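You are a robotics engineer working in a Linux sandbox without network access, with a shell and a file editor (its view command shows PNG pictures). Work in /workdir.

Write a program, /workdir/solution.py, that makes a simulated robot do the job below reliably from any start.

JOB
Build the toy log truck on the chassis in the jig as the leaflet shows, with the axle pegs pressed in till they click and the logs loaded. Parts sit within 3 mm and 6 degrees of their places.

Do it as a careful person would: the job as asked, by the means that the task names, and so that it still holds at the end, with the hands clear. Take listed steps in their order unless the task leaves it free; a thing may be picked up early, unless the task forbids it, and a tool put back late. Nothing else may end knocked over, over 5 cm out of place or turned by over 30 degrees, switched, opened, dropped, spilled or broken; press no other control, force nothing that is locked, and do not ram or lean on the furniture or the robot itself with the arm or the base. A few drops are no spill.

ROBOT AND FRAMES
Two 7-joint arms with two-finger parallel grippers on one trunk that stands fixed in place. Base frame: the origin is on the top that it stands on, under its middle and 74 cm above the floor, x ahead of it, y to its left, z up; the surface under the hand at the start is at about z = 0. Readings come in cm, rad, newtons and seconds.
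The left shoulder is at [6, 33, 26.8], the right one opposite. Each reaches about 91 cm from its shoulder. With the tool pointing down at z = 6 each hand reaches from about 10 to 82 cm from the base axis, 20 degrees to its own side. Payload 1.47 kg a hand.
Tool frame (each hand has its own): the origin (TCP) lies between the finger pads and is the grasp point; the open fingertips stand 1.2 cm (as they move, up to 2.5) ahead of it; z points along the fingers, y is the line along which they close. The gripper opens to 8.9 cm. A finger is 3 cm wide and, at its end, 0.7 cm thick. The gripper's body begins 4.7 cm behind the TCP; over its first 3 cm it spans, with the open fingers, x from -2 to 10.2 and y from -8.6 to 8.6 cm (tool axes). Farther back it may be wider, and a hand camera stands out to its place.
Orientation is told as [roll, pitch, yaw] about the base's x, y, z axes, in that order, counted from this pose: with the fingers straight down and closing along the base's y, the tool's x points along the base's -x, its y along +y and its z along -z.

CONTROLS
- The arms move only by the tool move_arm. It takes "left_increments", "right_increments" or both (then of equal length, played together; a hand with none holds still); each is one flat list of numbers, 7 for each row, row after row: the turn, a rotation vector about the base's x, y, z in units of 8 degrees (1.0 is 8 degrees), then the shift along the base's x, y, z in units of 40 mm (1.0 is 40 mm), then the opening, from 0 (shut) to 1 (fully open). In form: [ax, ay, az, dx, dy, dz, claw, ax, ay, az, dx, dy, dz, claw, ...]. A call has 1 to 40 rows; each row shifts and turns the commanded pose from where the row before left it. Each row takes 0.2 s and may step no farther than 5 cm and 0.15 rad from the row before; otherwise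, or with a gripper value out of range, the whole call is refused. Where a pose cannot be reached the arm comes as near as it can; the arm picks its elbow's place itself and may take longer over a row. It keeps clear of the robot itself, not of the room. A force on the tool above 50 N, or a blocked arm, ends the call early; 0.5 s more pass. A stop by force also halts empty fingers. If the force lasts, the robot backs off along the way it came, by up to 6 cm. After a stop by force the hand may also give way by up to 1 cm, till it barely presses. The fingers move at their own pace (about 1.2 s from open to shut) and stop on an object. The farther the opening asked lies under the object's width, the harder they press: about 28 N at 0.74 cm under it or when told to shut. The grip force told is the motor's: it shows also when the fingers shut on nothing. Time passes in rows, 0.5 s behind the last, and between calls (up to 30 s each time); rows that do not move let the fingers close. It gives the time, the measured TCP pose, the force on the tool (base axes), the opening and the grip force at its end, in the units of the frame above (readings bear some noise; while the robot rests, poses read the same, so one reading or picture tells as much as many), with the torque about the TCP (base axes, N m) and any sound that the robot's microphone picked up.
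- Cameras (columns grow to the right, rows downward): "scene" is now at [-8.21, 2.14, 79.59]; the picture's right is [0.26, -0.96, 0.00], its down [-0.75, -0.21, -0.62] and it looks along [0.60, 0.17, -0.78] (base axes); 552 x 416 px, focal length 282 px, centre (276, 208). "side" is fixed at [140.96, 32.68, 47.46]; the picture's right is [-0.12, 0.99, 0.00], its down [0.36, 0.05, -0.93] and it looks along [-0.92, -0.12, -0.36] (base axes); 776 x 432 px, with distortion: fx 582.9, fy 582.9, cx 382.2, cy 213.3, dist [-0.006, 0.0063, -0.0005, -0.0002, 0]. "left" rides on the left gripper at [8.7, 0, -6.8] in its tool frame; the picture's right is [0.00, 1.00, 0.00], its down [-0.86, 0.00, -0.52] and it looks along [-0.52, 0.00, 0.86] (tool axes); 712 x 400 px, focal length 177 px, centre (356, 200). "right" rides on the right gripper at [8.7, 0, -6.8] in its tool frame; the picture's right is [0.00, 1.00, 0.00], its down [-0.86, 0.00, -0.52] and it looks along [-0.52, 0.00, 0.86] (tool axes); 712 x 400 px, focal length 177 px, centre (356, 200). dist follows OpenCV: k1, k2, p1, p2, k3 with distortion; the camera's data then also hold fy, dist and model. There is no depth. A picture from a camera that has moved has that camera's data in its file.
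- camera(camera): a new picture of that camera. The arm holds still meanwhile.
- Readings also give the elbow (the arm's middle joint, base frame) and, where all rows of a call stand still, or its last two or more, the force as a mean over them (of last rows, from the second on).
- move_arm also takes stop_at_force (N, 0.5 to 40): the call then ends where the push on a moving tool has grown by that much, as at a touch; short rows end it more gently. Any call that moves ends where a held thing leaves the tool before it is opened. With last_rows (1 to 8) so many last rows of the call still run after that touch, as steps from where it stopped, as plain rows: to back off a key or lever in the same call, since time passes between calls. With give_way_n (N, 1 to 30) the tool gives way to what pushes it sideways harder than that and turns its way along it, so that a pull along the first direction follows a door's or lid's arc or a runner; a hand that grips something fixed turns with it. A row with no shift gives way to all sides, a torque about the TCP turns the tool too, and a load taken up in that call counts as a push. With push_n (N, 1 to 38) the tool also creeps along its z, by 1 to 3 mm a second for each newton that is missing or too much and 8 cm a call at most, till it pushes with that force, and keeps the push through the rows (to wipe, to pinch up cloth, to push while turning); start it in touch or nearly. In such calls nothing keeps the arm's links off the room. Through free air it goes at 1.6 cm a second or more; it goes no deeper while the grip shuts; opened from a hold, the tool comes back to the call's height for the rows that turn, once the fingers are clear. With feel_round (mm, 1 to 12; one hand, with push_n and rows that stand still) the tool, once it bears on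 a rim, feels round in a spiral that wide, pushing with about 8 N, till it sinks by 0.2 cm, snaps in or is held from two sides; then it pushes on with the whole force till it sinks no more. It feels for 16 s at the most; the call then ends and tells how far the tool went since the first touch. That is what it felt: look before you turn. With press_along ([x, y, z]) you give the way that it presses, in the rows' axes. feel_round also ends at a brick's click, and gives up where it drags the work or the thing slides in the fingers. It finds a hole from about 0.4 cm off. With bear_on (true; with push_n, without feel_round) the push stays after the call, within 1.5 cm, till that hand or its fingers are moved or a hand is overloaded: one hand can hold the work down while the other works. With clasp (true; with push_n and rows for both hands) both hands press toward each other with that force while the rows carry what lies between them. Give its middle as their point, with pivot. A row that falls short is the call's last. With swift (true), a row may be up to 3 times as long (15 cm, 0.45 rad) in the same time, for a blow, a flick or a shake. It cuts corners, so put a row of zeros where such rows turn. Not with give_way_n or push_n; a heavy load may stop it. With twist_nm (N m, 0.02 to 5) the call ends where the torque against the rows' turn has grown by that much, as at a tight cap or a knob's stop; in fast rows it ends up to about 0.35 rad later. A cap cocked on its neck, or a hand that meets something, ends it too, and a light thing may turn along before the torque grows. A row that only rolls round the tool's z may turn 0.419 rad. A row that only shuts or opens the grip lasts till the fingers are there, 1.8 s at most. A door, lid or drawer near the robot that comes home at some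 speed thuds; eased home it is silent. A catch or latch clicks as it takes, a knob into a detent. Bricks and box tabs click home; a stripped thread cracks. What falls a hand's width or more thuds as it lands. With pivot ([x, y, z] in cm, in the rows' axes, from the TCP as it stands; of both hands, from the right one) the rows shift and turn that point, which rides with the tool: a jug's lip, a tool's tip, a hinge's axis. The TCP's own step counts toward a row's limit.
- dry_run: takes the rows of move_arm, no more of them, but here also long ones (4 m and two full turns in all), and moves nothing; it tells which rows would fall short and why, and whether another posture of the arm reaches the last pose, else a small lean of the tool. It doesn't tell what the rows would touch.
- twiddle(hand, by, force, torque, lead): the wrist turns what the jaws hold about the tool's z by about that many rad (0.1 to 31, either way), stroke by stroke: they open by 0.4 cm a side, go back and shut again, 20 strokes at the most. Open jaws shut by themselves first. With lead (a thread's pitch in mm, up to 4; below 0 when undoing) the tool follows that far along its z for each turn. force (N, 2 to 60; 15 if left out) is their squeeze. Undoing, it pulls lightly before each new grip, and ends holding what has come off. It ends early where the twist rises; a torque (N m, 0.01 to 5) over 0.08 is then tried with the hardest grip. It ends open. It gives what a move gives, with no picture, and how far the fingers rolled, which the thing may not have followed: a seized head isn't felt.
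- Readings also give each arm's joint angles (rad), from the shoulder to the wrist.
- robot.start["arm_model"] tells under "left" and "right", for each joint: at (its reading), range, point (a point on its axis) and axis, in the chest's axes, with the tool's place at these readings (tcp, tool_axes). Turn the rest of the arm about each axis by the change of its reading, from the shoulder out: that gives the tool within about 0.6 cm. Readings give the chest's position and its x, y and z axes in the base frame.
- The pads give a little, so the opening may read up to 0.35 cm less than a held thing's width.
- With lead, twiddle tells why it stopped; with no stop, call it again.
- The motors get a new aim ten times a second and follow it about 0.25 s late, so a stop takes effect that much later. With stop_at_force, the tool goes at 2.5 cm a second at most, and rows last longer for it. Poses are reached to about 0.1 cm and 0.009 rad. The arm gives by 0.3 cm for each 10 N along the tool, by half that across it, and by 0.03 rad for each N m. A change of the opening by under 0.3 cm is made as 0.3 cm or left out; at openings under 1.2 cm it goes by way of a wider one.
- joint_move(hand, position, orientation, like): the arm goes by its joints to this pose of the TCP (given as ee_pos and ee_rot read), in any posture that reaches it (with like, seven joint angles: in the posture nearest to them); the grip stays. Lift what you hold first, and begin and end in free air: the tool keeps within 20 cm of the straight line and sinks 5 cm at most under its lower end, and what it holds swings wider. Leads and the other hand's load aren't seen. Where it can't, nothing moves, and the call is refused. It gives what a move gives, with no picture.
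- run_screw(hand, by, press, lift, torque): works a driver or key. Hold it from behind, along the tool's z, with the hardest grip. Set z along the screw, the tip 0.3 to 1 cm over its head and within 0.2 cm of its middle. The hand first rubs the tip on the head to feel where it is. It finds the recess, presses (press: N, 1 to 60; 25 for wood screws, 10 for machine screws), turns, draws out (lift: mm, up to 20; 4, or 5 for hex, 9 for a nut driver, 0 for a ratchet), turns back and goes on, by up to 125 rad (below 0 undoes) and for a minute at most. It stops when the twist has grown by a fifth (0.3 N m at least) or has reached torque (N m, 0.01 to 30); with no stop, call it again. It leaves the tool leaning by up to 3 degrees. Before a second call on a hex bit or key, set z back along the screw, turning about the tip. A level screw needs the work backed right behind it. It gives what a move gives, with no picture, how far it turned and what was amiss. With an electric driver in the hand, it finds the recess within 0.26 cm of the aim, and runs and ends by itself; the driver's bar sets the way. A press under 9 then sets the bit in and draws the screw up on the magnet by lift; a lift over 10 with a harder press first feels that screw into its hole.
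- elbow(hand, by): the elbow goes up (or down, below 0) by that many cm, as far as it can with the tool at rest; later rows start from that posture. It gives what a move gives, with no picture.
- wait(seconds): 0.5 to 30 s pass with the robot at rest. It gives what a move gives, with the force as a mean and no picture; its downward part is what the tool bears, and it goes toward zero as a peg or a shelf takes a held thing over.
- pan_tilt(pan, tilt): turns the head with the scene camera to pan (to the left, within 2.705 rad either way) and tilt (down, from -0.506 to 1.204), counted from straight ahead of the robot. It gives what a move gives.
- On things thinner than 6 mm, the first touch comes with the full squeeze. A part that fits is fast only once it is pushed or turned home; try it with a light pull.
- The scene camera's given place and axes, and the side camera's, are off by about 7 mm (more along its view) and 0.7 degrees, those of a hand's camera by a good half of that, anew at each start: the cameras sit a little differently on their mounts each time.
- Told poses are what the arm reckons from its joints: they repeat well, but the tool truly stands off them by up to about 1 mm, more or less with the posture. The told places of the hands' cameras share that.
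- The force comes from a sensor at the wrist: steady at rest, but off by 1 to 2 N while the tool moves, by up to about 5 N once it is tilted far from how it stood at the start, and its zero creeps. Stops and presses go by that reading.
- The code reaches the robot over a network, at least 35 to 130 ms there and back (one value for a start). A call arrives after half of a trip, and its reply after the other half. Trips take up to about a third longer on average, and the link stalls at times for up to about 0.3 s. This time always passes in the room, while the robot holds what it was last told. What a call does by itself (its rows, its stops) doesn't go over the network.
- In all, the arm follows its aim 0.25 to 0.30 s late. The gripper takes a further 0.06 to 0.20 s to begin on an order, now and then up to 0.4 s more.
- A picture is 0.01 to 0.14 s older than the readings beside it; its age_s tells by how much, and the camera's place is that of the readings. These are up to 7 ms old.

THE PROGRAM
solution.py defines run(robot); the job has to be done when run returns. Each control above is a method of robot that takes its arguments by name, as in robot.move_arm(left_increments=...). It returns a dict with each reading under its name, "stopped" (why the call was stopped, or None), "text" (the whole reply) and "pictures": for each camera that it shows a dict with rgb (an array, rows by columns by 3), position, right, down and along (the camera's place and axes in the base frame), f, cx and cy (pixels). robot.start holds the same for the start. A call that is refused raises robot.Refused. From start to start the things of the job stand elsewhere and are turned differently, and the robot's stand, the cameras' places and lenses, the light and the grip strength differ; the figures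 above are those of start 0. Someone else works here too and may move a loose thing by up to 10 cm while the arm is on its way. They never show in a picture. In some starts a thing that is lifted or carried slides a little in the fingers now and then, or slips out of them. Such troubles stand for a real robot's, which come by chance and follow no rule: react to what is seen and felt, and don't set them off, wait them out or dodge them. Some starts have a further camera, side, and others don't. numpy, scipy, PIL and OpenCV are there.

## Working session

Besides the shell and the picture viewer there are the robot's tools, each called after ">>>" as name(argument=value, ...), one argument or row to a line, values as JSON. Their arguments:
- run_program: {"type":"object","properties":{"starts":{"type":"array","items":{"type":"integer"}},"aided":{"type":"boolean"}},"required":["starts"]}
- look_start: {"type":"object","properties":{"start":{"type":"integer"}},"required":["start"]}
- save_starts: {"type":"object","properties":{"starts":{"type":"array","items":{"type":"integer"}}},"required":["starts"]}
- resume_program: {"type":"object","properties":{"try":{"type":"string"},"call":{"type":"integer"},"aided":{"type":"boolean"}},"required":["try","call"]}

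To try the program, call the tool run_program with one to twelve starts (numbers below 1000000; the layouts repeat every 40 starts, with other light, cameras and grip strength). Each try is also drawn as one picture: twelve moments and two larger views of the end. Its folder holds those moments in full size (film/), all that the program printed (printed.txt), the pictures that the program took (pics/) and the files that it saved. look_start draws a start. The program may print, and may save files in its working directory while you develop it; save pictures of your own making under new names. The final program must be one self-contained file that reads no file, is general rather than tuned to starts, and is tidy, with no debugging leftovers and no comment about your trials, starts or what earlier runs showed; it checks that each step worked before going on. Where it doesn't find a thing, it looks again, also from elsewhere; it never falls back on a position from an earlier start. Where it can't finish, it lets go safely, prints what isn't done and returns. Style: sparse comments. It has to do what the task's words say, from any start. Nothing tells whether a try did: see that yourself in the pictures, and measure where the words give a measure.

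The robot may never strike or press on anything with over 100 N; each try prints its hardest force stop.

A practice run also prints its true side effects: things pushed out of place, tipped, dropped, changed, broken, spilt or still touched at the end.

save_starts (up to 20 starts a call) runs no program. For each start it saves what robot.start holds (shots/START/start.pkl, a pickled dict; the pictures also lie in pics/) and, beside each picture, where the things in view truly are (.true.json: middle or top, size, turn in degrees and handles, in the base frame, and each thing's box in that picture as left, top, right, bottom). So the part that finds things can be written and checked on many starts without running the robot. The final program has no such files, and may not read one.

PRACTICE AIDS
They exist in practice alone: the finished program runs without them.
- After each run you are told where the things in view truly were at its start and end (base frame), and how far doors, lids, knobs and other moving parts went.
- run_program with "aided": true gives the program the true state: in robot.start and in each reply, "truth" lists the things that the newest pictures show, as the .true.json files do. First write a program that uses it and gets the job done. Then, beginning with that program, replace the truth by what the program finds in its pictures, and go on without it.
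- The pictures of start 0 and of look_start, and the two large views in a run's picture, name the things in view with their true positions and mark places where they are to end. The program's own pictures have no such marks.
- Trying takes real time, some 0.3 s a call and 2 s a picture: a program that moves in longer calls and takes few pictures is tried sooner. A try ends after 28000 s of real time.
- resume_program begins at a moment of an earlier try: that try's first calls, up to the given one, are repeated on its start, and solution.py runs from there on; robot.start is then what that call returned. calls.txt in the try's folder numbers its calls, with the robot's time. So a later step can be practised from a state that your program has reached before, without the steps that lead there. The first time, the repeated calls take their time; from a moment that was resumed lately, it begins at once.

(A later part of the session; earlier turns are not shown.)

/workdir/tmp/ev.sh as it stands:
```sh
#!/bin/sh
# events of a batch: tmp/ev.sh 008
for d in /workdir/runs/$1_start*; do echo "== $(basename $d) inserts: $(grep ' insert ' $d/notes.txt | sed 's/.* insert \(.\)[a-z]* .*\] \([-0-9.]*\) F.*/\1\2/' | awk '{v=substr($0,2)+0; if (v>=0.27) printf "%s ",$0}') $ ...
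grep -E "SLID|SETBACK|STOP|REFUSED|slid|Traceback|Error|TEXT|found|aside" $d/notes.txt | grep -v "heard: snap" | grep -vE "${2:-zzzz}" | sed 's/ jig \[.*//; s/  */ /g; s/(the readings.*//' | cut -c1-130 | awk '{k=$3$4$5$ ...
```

View /workdir/tmp/f.png

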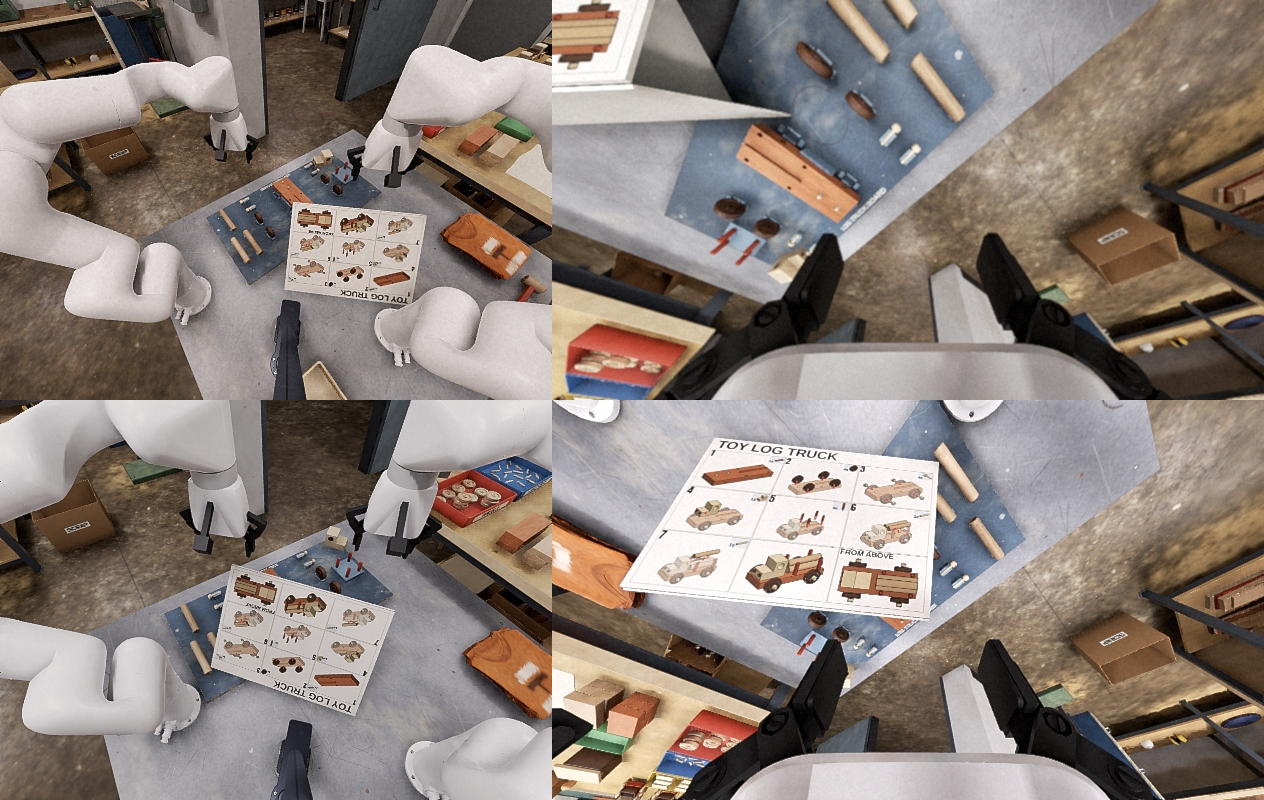

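```bash
cd /workdir; ls runs/003_start10 runs/003_start10/pics shots/24/pics | head -50; python3 - <<'EOF'
import cv2,json,numpy as np,os
ims=[]
for f in ('10/pics/000_side','24/pics/000_side','10/pics/000_right','24/pics/000_right','3/pics/000_side','3/pics/000_scene'):
    a=cv2.imread(f'/workdir/shots/{f}.png')
    c=np.zeros((400,712,3),'u1')
    if a is not None: a=a[:400,:712];c[:a.shape[0],:a.shape[1]]=a
    ims.append(c)
cv2.imwrite('/workdir/tmp/f.png',np.vstack([np.hstack(ims[i:i+2]) for i in (0,2,4)]))
EOF
```

```text
runs/003_start10:
pics

runs/003_start10/pics:
000_left.json
000_left.png
000_right.json
000_right.png
000_scene.json
000_scene.png
000_side.json
000_side.png

shots/24/pics:
000_left.json
000_left.png
000_left.true.json
000_right.json
000_right.png
000_right.true.json
000_scene.json
000_scene.png
000_scene.true.json
000_side.json
000_side.png
000_side.true.json
```

View /workdir/tmp/f.png

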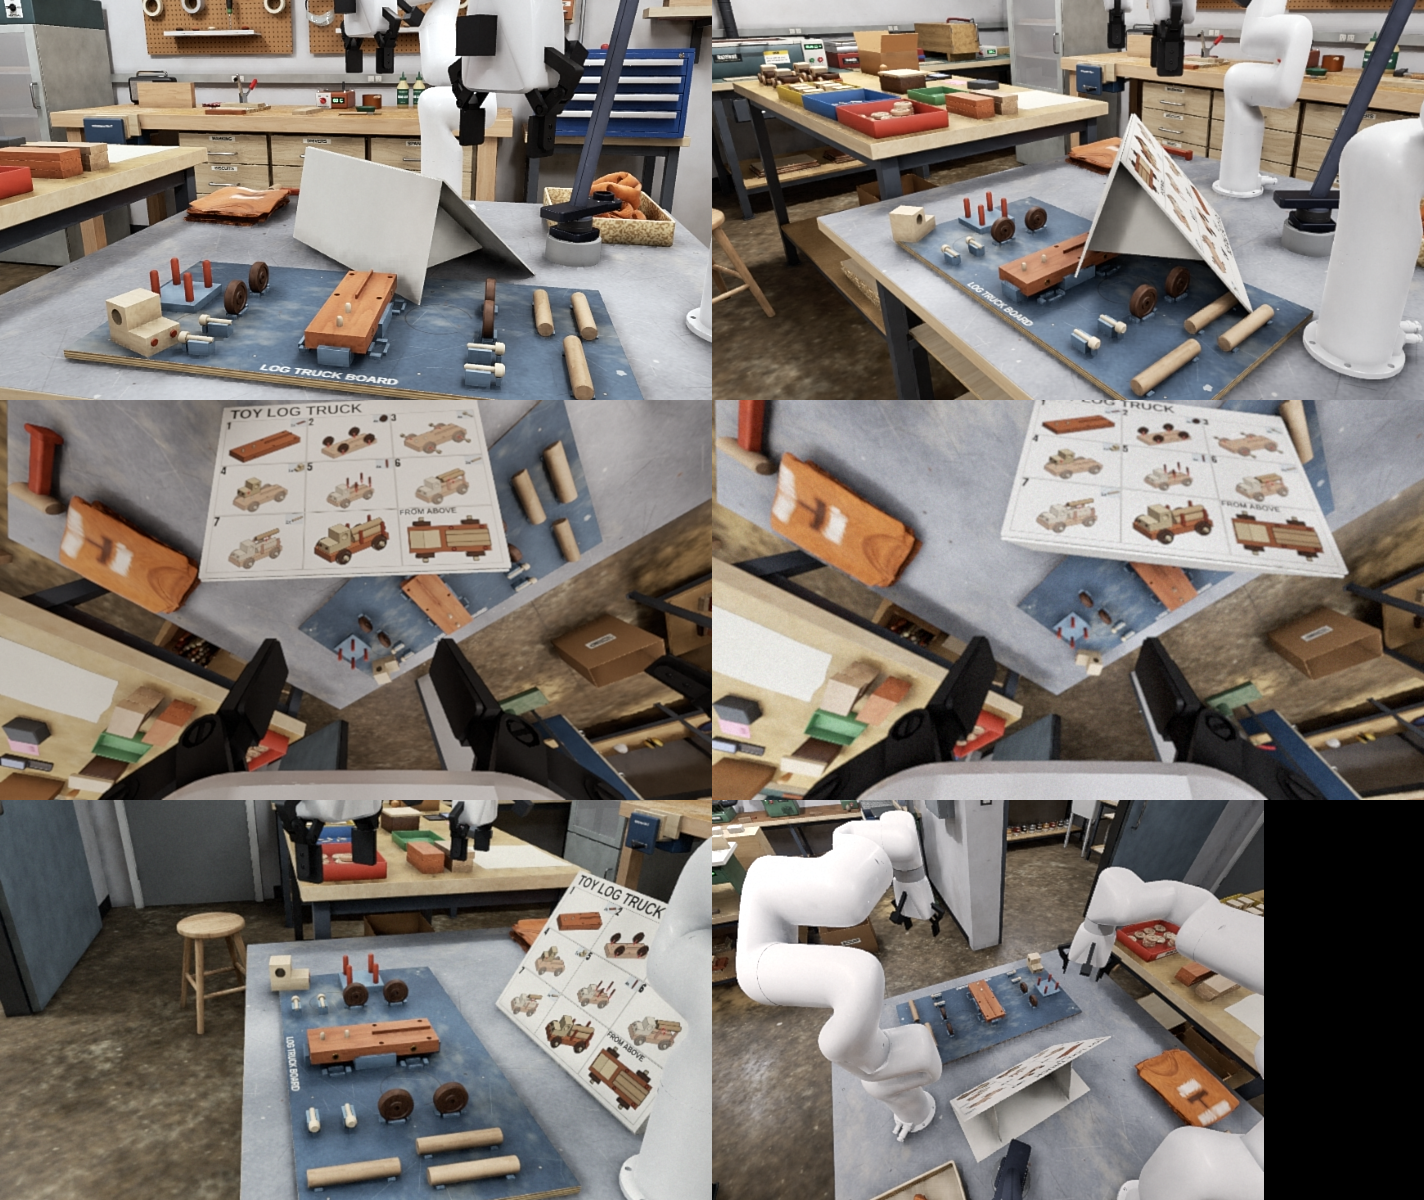

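```bash
cd /workdir; rm -rf tmp/dev010; cp -r dev tmp/dev010
```

```text
(no output)
```

>>> run_program(
  starts=[121,125,128,133,135,136,138,142,146,150],
)

```text
start 121: the program ran to its end; ended at 527 s after 418 calls; force stops 0; side effects: none; picture: runs/010_start121/film.png
truly, at the start (base frame, cm): log truck cab middle [71.1, -11.4, 4.3], turned 65.0 degrees; walnut truck wheel middle [66.8, 8.8, 3.9], turned 45.0 degrees; walnut truck wheel middle [41.3, 34.2, 3.9], turned 45.0 degrees; walnut truck wheel middle [61.1, 3.1, 3.9], turned 45.0 degrees; walnut truck wheel middle [35.7, 28.6, 3.9], turned 45.0 degrees; red stake middle [72.1, 3.5, 4.3], turned 135.0 degrees; red stake middle [68.2, -0.4, 4.3], turned 135.0 degrees; red stake middle [76.0, -0.4, 4.3], turned 135.0 degrees; red stake middle [72.1, -4.3, 4.3], turned 135.0 degrees; oak toy log middle [31.2, 34.6, 2.5], turned 135.0 degrees; oak toy log middle [27.3, 38.5, 2.5], turned 135.0 degrees; oak toy log middle [39.3, 47.0, 2.5], turned 135.0 degrees; headed axle peg middle [74.9, 17.0, 3.2], turned -136.0 degrees; headed axle peg middle [49.6, 42.3, 3.2], turned -135.0 degrees; headed axle peg middle [71.3, 13.5, 3.2], turned -136.0 degrees; headed axle peg middle [46.1, 38.8, 3.2], turned -135.0 degrees
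truly, at the end (base frame, cm): log truck cab middle [58.4, 25.9, 8.1], turned 135.0 degrees; walnut truck wheel middle [62.0, 23.0, 3.9], turned -135.0 degrees; walnut truck wheel middle [55.6, 29.5, 3.9], turned -135.0 degrees; walnut truck wheel middle [53.0, 14.0, 3.9], turned 45.0 degrees; walnut truck wheel middle [46.5, 20.4, 3.9], turned 45.0 degrees; red stake middle [51.3, 23.0, 6.8], turned 165.0 degrees; red stake middle [45.6, 17.3, 6.8], turned 165.0 degrees; red stake middle [55.7, 18.6, 6.8], turned -165.0 degrees; red stake middle [49.9, 13.0, 6.8], turned 120.0 degrees; oak toy log middle [51.6, 17.0, 6.3], turned 135.0 degrees; oak toy log middle [49.6, 19.0, 6.3], turned 135.0 degrees; oak toy log middle [50.6, 18.0, 8.0], turned 135.0 degrees; headed axle peg middle [61.7, 23.3, 3.9], turned -135.0 degrees; headed axle peg middle [55.9, 29.1, 3.9], turned -135.0 degrees; headed axle peg middle [52.7, 14.2, 3.9], turned -135.0 degrees; headed axle peg middle [46.8, 20.1, 3.9], turned -135.0 degrees
The truck is built.

start 125: the program ran to its end; ended at 534 s after 403 calls; force stops 0; side effects: none; picture: runs/010_start125/film.png
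truly, at the start (base frame, cm): log truck cab middle [84.6, 20.5, 4.1], turned -77.0 degrees; walnut truck wheel middle [66.8, 15.9, 3.9], turned 45.0 degrees; walnut truck wheel middle [41.3, 41.3, 3.9], turned 45.0 degrees; walnut truck wheel middle [61.1, 10.2, 3.9], turned 45.0 degrees; walnut truck wheel middle [35.7, 35.7, 3.9], turned 45.0 degrees; red stake middle [72.1, 10.6, 4.3], turned 135.0 degrees; red stake middle [68.2, 6.7, 4.3], turned 135.0 degrees; red stake middle [76.0, 6.7, 4.3], turned 135.0 degrees; red stake middle [72.1, 2.8, 4.3], turned 135.0 degrees; oak toy log middle [31.2, 41.7, 2.5], turned 135.0 degrees; oak toy log middle [27.3, 45.6, 2.5], turned 135.0 degrees; oak toy log middle [39.3, 54.0, 2.5], turned 135.0 degrees; headed axle peg middle [74.9, 24.1, 3.2], turned -136.0 degrees; headed axle peg middle [49.6, 49.4, 3.2], turned -135.0 degrees; headed axle peg middle [71.3, 20.6, 3.2], turned -136.0 degrees; headed axle peg middle [46.1, 45.9, 3.2], turned -135.0 degrees
truly, at the end (base frame, cm): log truck cab middle [58.5, 32.9, 8.1], turned 135.0 degrees; walnut truck wheel middle [62.0, 30.0, 3.9], turned -135.0 degrees; walnut truck wheel middle [55.5, 36.5, 3.9], turned -135.0 degrees; walnut truck wheel middle [52.9, 21.0, 3.9], turned 44.0 degrees; walnut truck wheel middle [46.5, 27.5, 3.9], turned 45.0 degrees; red stake middle [51.3, 30.1, 6.8], turned 165.0 degrees; red stake middle [45.6, 24.4, 6.8], turned 150.0 degrees; red stake middle [55.6, 25.8, 6.8], turned 150.0 degrees; red stake middle [49.9, 20.1, 6.8], turned 165.0 degrees; oak toy log middle [51.5, 24.3, 6.3], turned 135.0 degrees; oak toy log middle [49.6, 26.1, 6.3], turned 135.0 degrees; oak toy log middle [50.6, 25.2, 8.1], turned 135.0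 degrees; headed axle peg middle [61.7, 30.3, 3.9], turned -135.0 degrees; headed axle peg middle [55.9, 36.2, 3.9], turned -134.0 degrees; headed axle peg middle [52.7, 21.3, 3.9], turned -135.0 degrees; headed axle peg middle [46.8, 27.2, 3.9], turned -135.0 degrees
The truck is built.

start 128: the program ran to its end; ended at 687 s after 485 calls; force stops 0; side effects: none; picture: runs/010_start128/film.png
truly, at the start (base frame, cm): log truck cab middle [63.0, -7.6, 4.3], turned 74.0 degrees; walnut truck wheel middle [66.8, 8.8, 3.9], turned 45.0 degrees; walnut truck wheel middle [41.3, 34.2, 3.9], turned 45.0 degrees; walnut truck wheel middle [61.1, 3.1, 3.9], turned 45.0 degrees; walnut truck wheel middle [35.7, 28.6, 3.9], turned 45.0 degrees; red stake middle [72.1, 3.5, 4.3], turned 135.0 degrees; red stake middle [68.2, -0.4, 4.3], turned 135.0 degrees; red stake middle [76.0, -0.4, 4.3], turned 135.0 degrees; red stake middle [72.1, -4.2, 4.3], turned 135.0 degrees; oak toy log middle [31.2, 34.6, 2.5], turned 135.0 degrees; oak toy log middle [27.3, 38.5, 2.5], turned 135.0 degrees; oak toy log middle [39.3, 47.0, 2.5], turned 135.0 degrees; headed axle peg middle [74.9, 17.1, 3.2], turned -136.0 degrees; headed axle peg middle [49.6, 42.3, 3.2], turned -135.0 degrees; headed axle peg middle [71.3, 13.5, 3.2], turned -136.0 degrees; headed axle peg middle [46.1, 38.8, 3.2], turned -135.0 degrees
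truly, at the end (base frame, cm): log truck cab middle [58.4, 25.9, 8.1], turned 135.0 degrees; walnut truck wheel middle [62.0, 23.0, 3.9], turned -135.0 degrees; walnut truck wheel middle [55.5, 29.4, 3.9], turned -135.0 degrees; walnut truck wheel middle [53.0, 14.0, 3.9], turned 45.0 degrees; walnut truck wheel middle [46.5, 20.4, 3.9], turned 49.0 degrees; red stake middle [51.1, 23.1, 6.8], turned 165.0 degrees; red stake middle [45.5, 17.4, 6.8], turned 165.0 degrees; red stake middle [55.6, 18.6, 6.8], turned -165.0 degrees; red stake middle [50.0, 12.9, 6.8], turned 121.0 degrees; oak toy log middle [51.6, 17.0, 6.3], turned 135.0 degrees; oak toy log middle [49.6, 19.0, 6.3], turned 135.0 degrees; oak toy log middle [50.6, 18.0, 8.0], turned 135.0 degrees; headed axle peg middle [61.7, 23.3, 3.9], turned -134.0 degrees; headed axle peg middle [55.8, 29.1, 3.9], turned -135.0 degrees; headed axle peg middle [52.7, 14.3, 3.9], turned -134.0 degrees; headed axle peg middle [46.8, 20.0, 3.9], turned -135.0 degrees
Setback: the log does not sit in its place
The truck is built.

start 133: the program ran to its end; ended at 544 s after 422 calls; force stops 0; side effects: none; picture: runs/010_start133/film.png
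truly, at the start (base frame, cm): log truck cab middle [53.3, 12.7, 4.3], turned -6.0 degrees; walnut truck wheel middle [66.8, 15.9, 3.9], turned 45.0 degrees; walnut truck wheel middle [41.3, 41.3, 3.9], turned 45.0 degrees; walnut truck wheel middle [61.1, 10.2, 3.9], turned 45.0 degrees; walnut truck wheel middle [35.7, 35.7, 3.9], turned 45.0 degrees; red stake middle [72.1, 10.6, 4.3], turned 135.0 degrees; red stake middle [68.2, 6.7, 4.3], turned 135.0 degrees; red stake middle [76.0, 6.7, 4.3], turned 135.0 degrees; red stake middle [72.1, 2.8, 4.3], turned 135.0 degrees; oak toy log middle [31.2, 41.7, 2.5], turned 135.0 degrees; oak toy log middle [27.3, 45.6, 2.5], turned 135.0 degrees; oak toy log middle [39.3, 54.0, 2.5], turned 135.0 degrees; headed axle peg middle [74.9, 24.1, 3.2], turned -136.0 degrees; headed axle peg middle [49.6, 49.4, 3.2], turned -135.0 degrees; headed axle peg middle [71.3, 20.6, 3.2], turned -136.0 degrees; headed axle peg middle [46.1, 45.9, 3.2], turned -135.0 degrees
truly, at the end (base frame, cm): log truck cab middle [58.4, 33.0, 8.1], turned 135.0 degrees; walnut truck wheel middle [62.0, 30.1, 3.9], turned -131.0 degrees; walnut truck wheel middle [55.5, 36.5, 3.9], turned -135.0 degrees; walnut truck wheel middle [52.9, 21.0, 3.9], turned 45.0 degrees; walnut truck wheel middle [46.5, 27.5, 3.9], turned 45.0 degrees; red stake middle [51.2, 30.0, 6.8], turned 165.0 degrees; red stake middle [45.6, 24.3, 6.8], turned 150.0 degrees; red stake middle [55.6, 25.7, 6.8], turned 150.0 degrees; red stake middle [49.9, 20.0, 6.8], turned 165.0 degrees; oak toy log middle [51.4, 24.1, 6.3], turned 136.0 degrees; oak toy log middle [49.6, 25.9, 6.3], turned 135.0 degrees; oak toy log middle [50.5, 24.9, 8.1], turned 135.0 degrees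; headed axle peg middle [61.7, 30.4, 3.9], turned -135.0 degrees; headed axle peg middle [55.8, 36.2, 3.9], turned -135.0 degrees; headed axle peg middle [52.7, 21.3, 3.9], turned -134.0 degrees; headed axle peg middle [46.8, 27.1, 3.9], turned -135.0 degrees
The truck is built.

start 135: the program ran to its end; ended at 545 s after 406 calls; force stops 0; side effects: none; picture: runs/010_start135/film.png
truly, at the start (base frame, cm): log truck cab middle [63.0, -6.6, 4.3], turned 75.0 degrees; walnut truck wheel middle [66.8, 8.8, 3.9], turned 45.0 degrees; walnut truck wheel middle [41.3, 34.2, 3.9], turned 45.0 degrees; walnut truck wheel middle [61.1, 3.1, 3.9], turned 45.0 degrees; walnut truck wheel middle [35.7, 28.6, 3.9], turned 45.0 degrees; red stake middle [72.1, 3.5, 4.3], turned 135.0 degrees; red stake middle [68.2, -0.4, 4.3], turned 135.0 degrees; red stake middle [76.0, -0.4, 4.3], turned 135.0 degrees; red stake middle [72.1, -4.3, 4.3], turned 135.0 degrees; oak toy log middle [31.2, 34.6, 2.5], turned 135.0 degrees; oak toy log middle [27.3, 38.5, 2.5], turned 135.0 degrees; oak toy log middle [39.3, 47.0, 2.5], turned 135.0 degrees; headed axle peg middle [74.9, 17.0, 3.2], turned -136.0 degrees; headed axle peg middle [49.6, 42.3, 3.2], turned -135.0 degrees; headed axle peg middle [71.3, 13.5, 3.2], turned -136.0 degrees; headed axle peg middle [46.1, 38.8, 3.2], turned -135.0 degrees
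truly, at the end (base frame, cm): log truck cab middle [58.4, 25.9, 8.1], turned 135.0 degrees; walnut truck wheel middle [62.0, 23.0, 3.9], turned -135.0 degrees; walnut truck wheel middle [55.6, 29.4, 3.9], turned -135.0 degrees; walnut truck wheel middle [52.9, 13.9, 3.9], turned 45.0 degrees; walnut truck wheel middle [46.5, 20.4, 3.9], turned 45.0 degrees; red stake middle [51.3, 23.0, 6.8], turned 165.0 degrees; red stake middle [45.6, 17.3, 6.8], turned 165.0 degrees; red stake middle [55.6, 18.7, 6.8], turned -165.0 degrees; red stake middle [49.9, 13.0, 6.8], turned 120.0 degrees; oak toy log middle [51.5, 17.2, 6.3], turned 135.0 degrees; oak toy log middle [49.8, 18.9, 6.3], turned 135.0 degrees; oak toy log middle [50.6, 18.0, 8.1], turned 135.0 degrees; headed axle peg middle [61.7, 23.3, 3.9], turned -135.0 degrees; headed axle peg middle [55.9, 29.1, 3.9], turned -134.0 degrees; headed axle peg middle [52.7, 14.2, 3.9], turned -134.0 degrees; headed axle peg middle [46.8, 20.1, 3.9], turned -135.0 degrees
The truck is built.

start 136: the program ran to its end; ended at 740 s after 505 calls; force stops 0; side effects: none; picture: runs/010_start136/film.png
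truly, at the start (base frame, cm): log truck cab middle [80.5, 4.1, 4.3], turned -49.0 degrees; walnut truck wheel middle [66.8, 8.8, 3.9], turned 45.0 degrees; walnut truck wheel middle [41.3, 34.2, 3.9], turned 45.0 degrees; walnut truck wheel middle [61.1, 3.1, 3.9], turned 45.0 degrees; walnut truck wheel middle [35.7, 28.6, 3.9], turned 45.0 degrees; red stake middle [72.1, 3.5, 4.3], turned 135.0 degrees; red stake middle [68.2, -0.4, 4.3], turned 135.0 degrees; red stake middle [76.0, -0.4, 4.3], turned 135.0 degrees; red stake middle [72.1, -4.3, 4.3], turned 135.0 degrees; oak toy log middle [31.2, 34.6, 2.5], turned 135.0 degrees; oak toy log middle [27.3, 38.5, 2.5], turned 135.0 degrees; oak toy log middle [39.3, 47.0, 2.5], turned 135.0 degrees; headed axle peg middle [74.9, 17.0, 3.2], turned -136.0 degrees; headed axle peg middle [49.6, 42.3, 3.2], turned -135.0 degrees; headed axle peg middle [71.3, 13.5, 3.2], turned -136.0 degrees; headed axle peg middle [46.1, 38.8, 3.2], turned -135.0 degrees
truly, at the end (base frame, cm): log truck cab middle [58.4, 25.9, 8.1], turned 135.0 degrees; walnut truck wheel middle [62.0, 23.0, 3.9], turned -135.0 degrees; walnut truck wheel middle [53.0, 13.9, 3.9], turned 45.0 degrees; walnut truck wheel middle [46.5, 20.4, 3.9], turned 45.0 degrees; walnut truck wheel middle [55.5, 29.4, 3.9], turned -135.0 degrees; red stake middle [51.2, 23.0, 6.8], turned 164.0 degrees; red stake middle [45.5, 17.4, 6.8], turned 165.0 degrees; red stake middle [55.5, 18.6, 6.8], turned -165.0 degrees; red stake middle [49.9, 13.1, 6.8], turned 120.0 degrees; oak toy log middle [51.5, 17.1, 6.3], turned 135.0 degrees; oak toy log middle [49.6, 19.0, 6.3], turned 135.0 degrees; oak toy log middle [50.5, 18.0, 8.0], turned -43.0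 degrees; headed axle peg middle [61.7, 23.2, 3.9], turned -135.0 degrees; headed axle peg middle [55.9, 29.1, 3.9], turned -135.0 degrees; headed axle peg middle [52.6, 14.2, 3.9], turned -135.0 degrees; headed axle peg middle [46.8, 20.1, 3.9], turned -135.0 degrees
Setback: the wheel slipped out of the fingers
Setback: the log slipped out of the fingers
The truck is built.

start 138: the program ran to its end; ended at 600 s after 439 calls; force stops 0; side effects: none; picture: runs/010_start138/film.png
truly, at the start (base frame, cm): log truck cab middle [70.6, 24.8, 4.3], turned -74.0 degrees; walnut truck wheel middle [66.8, 8.8, 3.9], turned 45.0 degrees; walnut truck wheel middle [41.3, 34.2, 3.9], turned 45.0 degrees; walnut truck wheel middle [61.1, 3.1, 3.9], turned 45.0 degrees; walnut truck wheel middle [35.7, 28.6, 3.9], turned 45.0 degrees; red stake middle [72.1, 3.5, 4.3], turned 135.0 degrees; red stake middle [68.2, -0.4, 4.3], turned 135.0 degrees; red stake middle [76.0, -0.4, 4.3], turned 135.0 degrees; red stake middle [72.1, -4.3, 4.3], turned 135.0 degrees; oak toy log middle [31.2, 34.6, 2.5], turned 135.0 degrees; oak toy log middle [27.3, 38.5, 2.5], turned 135.0 degrees; oak toy log middle [39.3, 47.0, 2.5], turned 135.0 degrees; headed axle peg middle [74.9, 17.0, 3.2], turned -136.0 degrees; headed axle peg middle [49.6, 42.3, 3.2], turned -135.0 degrees; headed axle peg middle [71.3, 13.5, 3.2], turned -136.0 degrees; headed axle peg middle [46.1, 38.8, 3.2], turned -135.0 degrees
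truly, at the end (base frame, cm): log truck cab middle [58.4, 25.9, 8.1], turned 135.0 degrees; walnut truck wheel middle [62.0, 23.0, 3.9], turned -134.0 degrees; walnut truck wheel middle [55.6, 29.5, 3.9], turned -135.0 degrees; walnut truck wheel middle [52.9, 13.9, 3.9], turned 45.0 degrees; walnut truck wheel middle [46.5, 20.4, 3.9], turned 46.0 degrees; red stake middle [51.3, 23.0, 6.8], turned 165.0 degrees; red stake middle [45.6, 17.3, 6.8], turned 164.0 degrees; red stake middle [55.5, 18.7, 6.8], turned -165.0 degrees; red stake middle [49.9, 13.0, 6.8], turned 150.0 degrees; oak toy log middle [51.4, 17.0, 6.3], turned 135.0 degrees; oak toy log middle [49.6, 18.9, 6.3], turned 135.0 degrees; oak toy log middle [50.5, 18.0, 8.1], turned 135.0 degrees; headed axle peg middle [61.7, 23.3, 3.9], turned -135.0 degrees; headed axle peg middle [55.8, 29.1, 3.9], turned -135.0 degrees; headed axle peg middle [52.7, 14.2, 3.9], turned -134.0 degrees; headed axle peg middle [46.8, 20.0, 3.9], turned -135.0 degrees
The truck is built.

start 142: the program ran to its end; ended at 831 s after 544 calls; force stops 0; side effects: none; picture: runs/010_start142/film.png
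truly, at the start (base frame, cm): log truck cab middle [85.4, 7.7, 4.3], turned -60.0 degrees; walnut truck wheel middle [66.8, 8.8, 3.9], turned 45.0 degrees; walnut truck wheel middle [41.3, 34.2, 3.9], turned 45.0 degrees; walnut truck wheel middle [61.1, 3.1, 3.9], turned 45.0 degrees; walnut truck wheel middle [35.7, 28.6, 3.9], turned 45.0 degrees; red stake middle [72.1, 3.5, 4.3], turned 135.0 degrees; red stake middle [68.2, -0.4, 4.3], turned 135.0 degrees; red stake middle [76.0, -0.4, 4.3], turned 135.0 degrees; red stake middle [72.1, -4.3, 4.3], turned 135.0 degrees; oak toy log middle [31.2, 34.6, 2.5], turned 135.0 degrees; oak toy log middle [27.3, 38.5, 2.5], turned 135.0 degrees; oak toy log middle [39.3, 47.0, 2.5], turned 135.0 degrees; headed axle peg middle [74.9, 17.0, 3.2], turned -136.0 degrees; headed axle peg middle [49.6, 42.3, 3.2], turned -135.0 degrees; headed axle peg middle [71.3, 13.5, 3.2], turned -136.0 degrees; headed axle peg middle [46.1, 38.8, 3.2], turned -135.0 degrees
truly, at the end (base frame, cm): log truck cab middle [58.4, 25.9, 8.1], turned 135.0 degrees; walnut truck wheel middle [62.0, 23.0, 3.9], turned -135.0 degrees; walnut truck wheel middle [55.5, 29.4, 3.9], turned -135.0 degrees; walnut truck wheel middle [52.9, 13.9, 3.9], turned 45.0 degrees; walnut truck wheel middle [46.5, 20.4, 3.9], turned 45.0 degrees; red stake middle [51.2, 22.9, 6.8], turned 165.0 degrees; red stake middle [45.6, 17.3, 6.8], turned 165.0 degrees; red stake middle [55.5, 18.6, 6.8], turned -165.0 degrees; red stake middle [49.9, 13.0, 6.8], turned 150.0 degrees; oak toy log middle [51.5, 17.1, 6.3], turned 134.0 degrees; oak toy log middle [49.7, 18.9, 6.3], turned 135.0 degrees; oak toy log middle [50.6, 18.0, 8.1], turned 135.0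 degrees; headed axle peg middle [61.7, 23.3, 3.9], turned -135.0 degrees; headed axle peg middle [55.8, 29.1, 3.9], turned -134.0 degrees; headed axle peg middle [52.6, 14.2, 3.9], turned -134.0 degrees; headed axle peg middle [46.8, 20.0, 3.9], turned -135.0 degrees
Setback: the fingers did not get hold of the cab
Setback: the fingers did not get hold of the cab
Setback: the fingers did not get hold of the cab
The truck is built.

start 146: the program ran to its end; ended at 527 s after 419 calls; force stops 0; side effects: none; picture: runs/010_start146/film.png
truly, at the start (base frame, cm): log truck cab middle [87.0, 9.2, 4.3], turned 98.0 degrees; walnut truck wheel middle [66.8, 8.8, 3.9], turned 45.0 degrees; walnut truck wheel middle [41.3, 34.2, 3.9], turned 45.0 degrees; walnut truck wheel middle [61.1, 3.1, 3.9], turned 45.0 degrees; walnut truck wheel middle [35.7, 28.6, 3.9], turned 45.0 degrees; red stake middle [72.1, 3.5, 4.3], turned 135.0 degrees; red stake middle [68.2, -0.4, 4.3], turned 135.0 degrees; red stake middle [76.0, -0.4, 4.3], turned 135.0 degrees; red stake middle [72.1, -4.3, 4.3], turned 135.0 degrees; oak toy log middle [31.2, 34.6, 2.5], turned 135.0 degrees; oak toy log middle [27.3, 38.5, 2.5], turned 135.0 degrees; oak toy log middle [39.3, 47.0, 2.5], turned 135.0 degrees; headed axle peg middle [74.9, 17.0, 3.2], turned -136.0 degrees; headed axle peg middle [49.6, 42.3, 3.2], turned -135.0 degrees; headed axle peg middle [71.3, 13.5, 3.2], turned -136.0 degrees; headed axle peg middle [46.1, 38.8, 3.2], turned -135.0 degrees
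truly, at the end (base frame, cm): log truck cab middle [58.4, 25.8, 8.1], turned 135.0 degrees; walnut truck wheel middle [62.0, 23.0, 3.9], turned -135.0 degrees; walnut truck wheel middle [55.5, 29.4, 3.9], turned -135.0 degrees; walnut truck wheel middle [52.9, 13.9, 3.9], turned 45.0 degrees; walnut truck wheel middle [46.5, 20.4, 3.9], turned 45.0 degrees; red stake middle [51.2, 22.9, 6.8], turned 165.0 degrees; red stake middle [45.6, 17.3, 6.8], turned 165.0 degrees; red stake middle [55.5, 18.6, 6.8], turned -165.0 degrees; red stake middle [49.9, 13.0, 6.8], turned 120.0 degrees; oak toy log middle [51.5, 17.0, 6.3], turned 135.0 degrees; oak toy log middle [49.7, 19.0, 6.3], turned 135.0 degrees; oak toy log middle [50.5, 17.9, 8.0], turned 135.0 degrees; headed axle peg middle [61.7, 23.3, 3.9], turned -135.0 degrees; headed axle peg middle [55.8, 29.1, 3.9], turned -135.0 degrees; headed axle peg middle [52.6, 14.2, 3.9], turned -134.0 degrees; headed axle peg middle [46.8, 20.1, 3.9], turned -135.0 degrees
The truck is built.

start 150: the simulator could not run this start; take another
```

```bash
cd /workdir; ls runs/010_start150 2>/dev/null; tmp/ev.sh 010 2>&1; grep -h misfit runs/010_*/notes.txt | awk '{printf "%s ",$4}'; grep -h " real " runs/010_*/notes.txt | awk '{printf "%s ",$6}'
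```

```text
== 010_start121 inserts: w0.45 w0.44  [418 527s] real 659 MB
[27 51s] found cab [-11.21 -35.29 1.49] [ -0.1 -0. -70.3] 0.85
== 010_start125 inserts:  [403 534s] real 661 MB
[27 52s] found cab [ 14.99 -27.28 1.3 ] [ 20.4 6.1 146.2] 0.89
[255 331s] SLID cab [-0.23 0.01 -0.18] [0. 1.9 0. ] 0.90
== 010_start128 inserts: w0.44 w0.45  [485 687s] real 839 MB
[29 56s] found cab [-14.31 -26.89 1.5 ] [ -0.4 -0. -60.5] 0.88
[379 487s] SETBACK the log does not sit in its place 0.00
[411 547s] found log [-5. -1.26 6.34] [ 34.9 -84.9 -34.3] 0.64
[466 650s] found stake [-9.03 2.99 5.28] [ -4.4 -1.2 -24.1] 0.80
[484 682s] found stake [-1. -3.05 5.32] [ 3.6 3.5 -92.5] 0.73
== 010_start133 inserts:  [422 544s] real 655 MB
[27 55s] found cab [-11.82 -10.75 1.45] [ -0.3 -0.1 -140.6] 0.90
[93 141s] aside cab [0.03 0.02 0.05] [-0.1 0.1 0.1] 0.91 F [ 0.1 0.4 -0.1] w 8.89
== 010_start135 inserts:  [406 545s] real 661 MB
[29 58s] found cab [-13.54 -26.21 1.46] [ -0.3 -0. -59.5] 0.92
== 010_start136 inserts: w0.45  [505 740s] real 846 MB
[27 60s] found cab [ 6.29 -31. 1.41] [ 0.2 0. 176.5] 0.85
[53 98s] STOP stopped in row 7 (left hand): the held thing left the tool; the commanded pose is now the measured one
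[53 98s] SETBACK the wheel slipped out of the fingers 0.00
[82 146s] found wheel [ 4.56 10.74 2.11] [ 0.4 0.2 -104.8] 0.97
[102 180s] aside wheel [-0.01 -0.08 0.02] [-0.1 0.2 -0.1] 0.99 F [-0.1 -0.1 0.3] w 8.88
[443 625s] TEXT move_arm heard: thud
[443 625s] STOP stopped in row 7 (left hand): the held thing left the tool; the commanded pose is now the measured one
[443 625s] SETBACK the log slipped out of the fingers 0.00
[474 681s] found log [ 4.45 21.07 2.53] [-119.4 -17. 119.8] 0.97
== 010_start138 inserts: w0.49 c1.22  [439 600s] real 704 MB
[28 56s] found cab [13.97 -9.35 1.44] [ -0. -0. 151.5] 0.87
[48 96s] aside cab [0.12 0.19 0.04] [ 0.1 0. -0.2] 0.89 F [-0.2 -0.1 0.5] w 8.87
== 010_start142 inserts: c1.50  [544 831s] real 960 MB
[29 56s] found cab [ 12.4 -31.91 1.43] [ 0. 0. 165.4] 0.89
[259 342s] SETBACK the fingers did not get hold of the cab 0.00
[294 405s] found cab [ 12.31 -31.98 1.44] [ 0. 0. 164.2] 0.89
[300 434s] SETBACK the fingers did not get hold of the cab 0.00
[336 496s] found cab [ 12.21 -32.07 1.43] [ 0. 0.1 163.2] 0.88
[342 525s] SETBACK the fingers did not get hold of the cab 0.00
[377 596s] found cab [ 6.83 -28.7 1.43] [ 0.4 0.2 168.5] 0.95
[394 626s] SLID cab [ 0. 0.22 -0.26] [ 2.9 -0.1 0.1] 0.94
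== 010_start146 inserts: c0.52 c1.28  [419 527s] real 658 MB
[27 53s] found cab [ 14.53 -32.02 1.44] [ -0.1 -0.2 -36.5] 0.90
[254 311s] SLID cab [ 0.17 0.08 -0.21] [-0.1 0.2 0. ] 0.89
[264 320s] SLID cab [ 0.6 -0.01 0. ] [-0. -7.6 -0. ] 0.80
[267 323s] SLID cab [-0.79 -0.09 -0.35] [-0.3 7.9 -0.2] 0.96
0.38 0.38 0.37 0.39 0.37 0.40 0.38 0.36 0.31 0.30 0.47 0.45 0.24 0.28 0.48 0.43 0.40 0.42 237 237 251 236 236 250 237 248 239 
```

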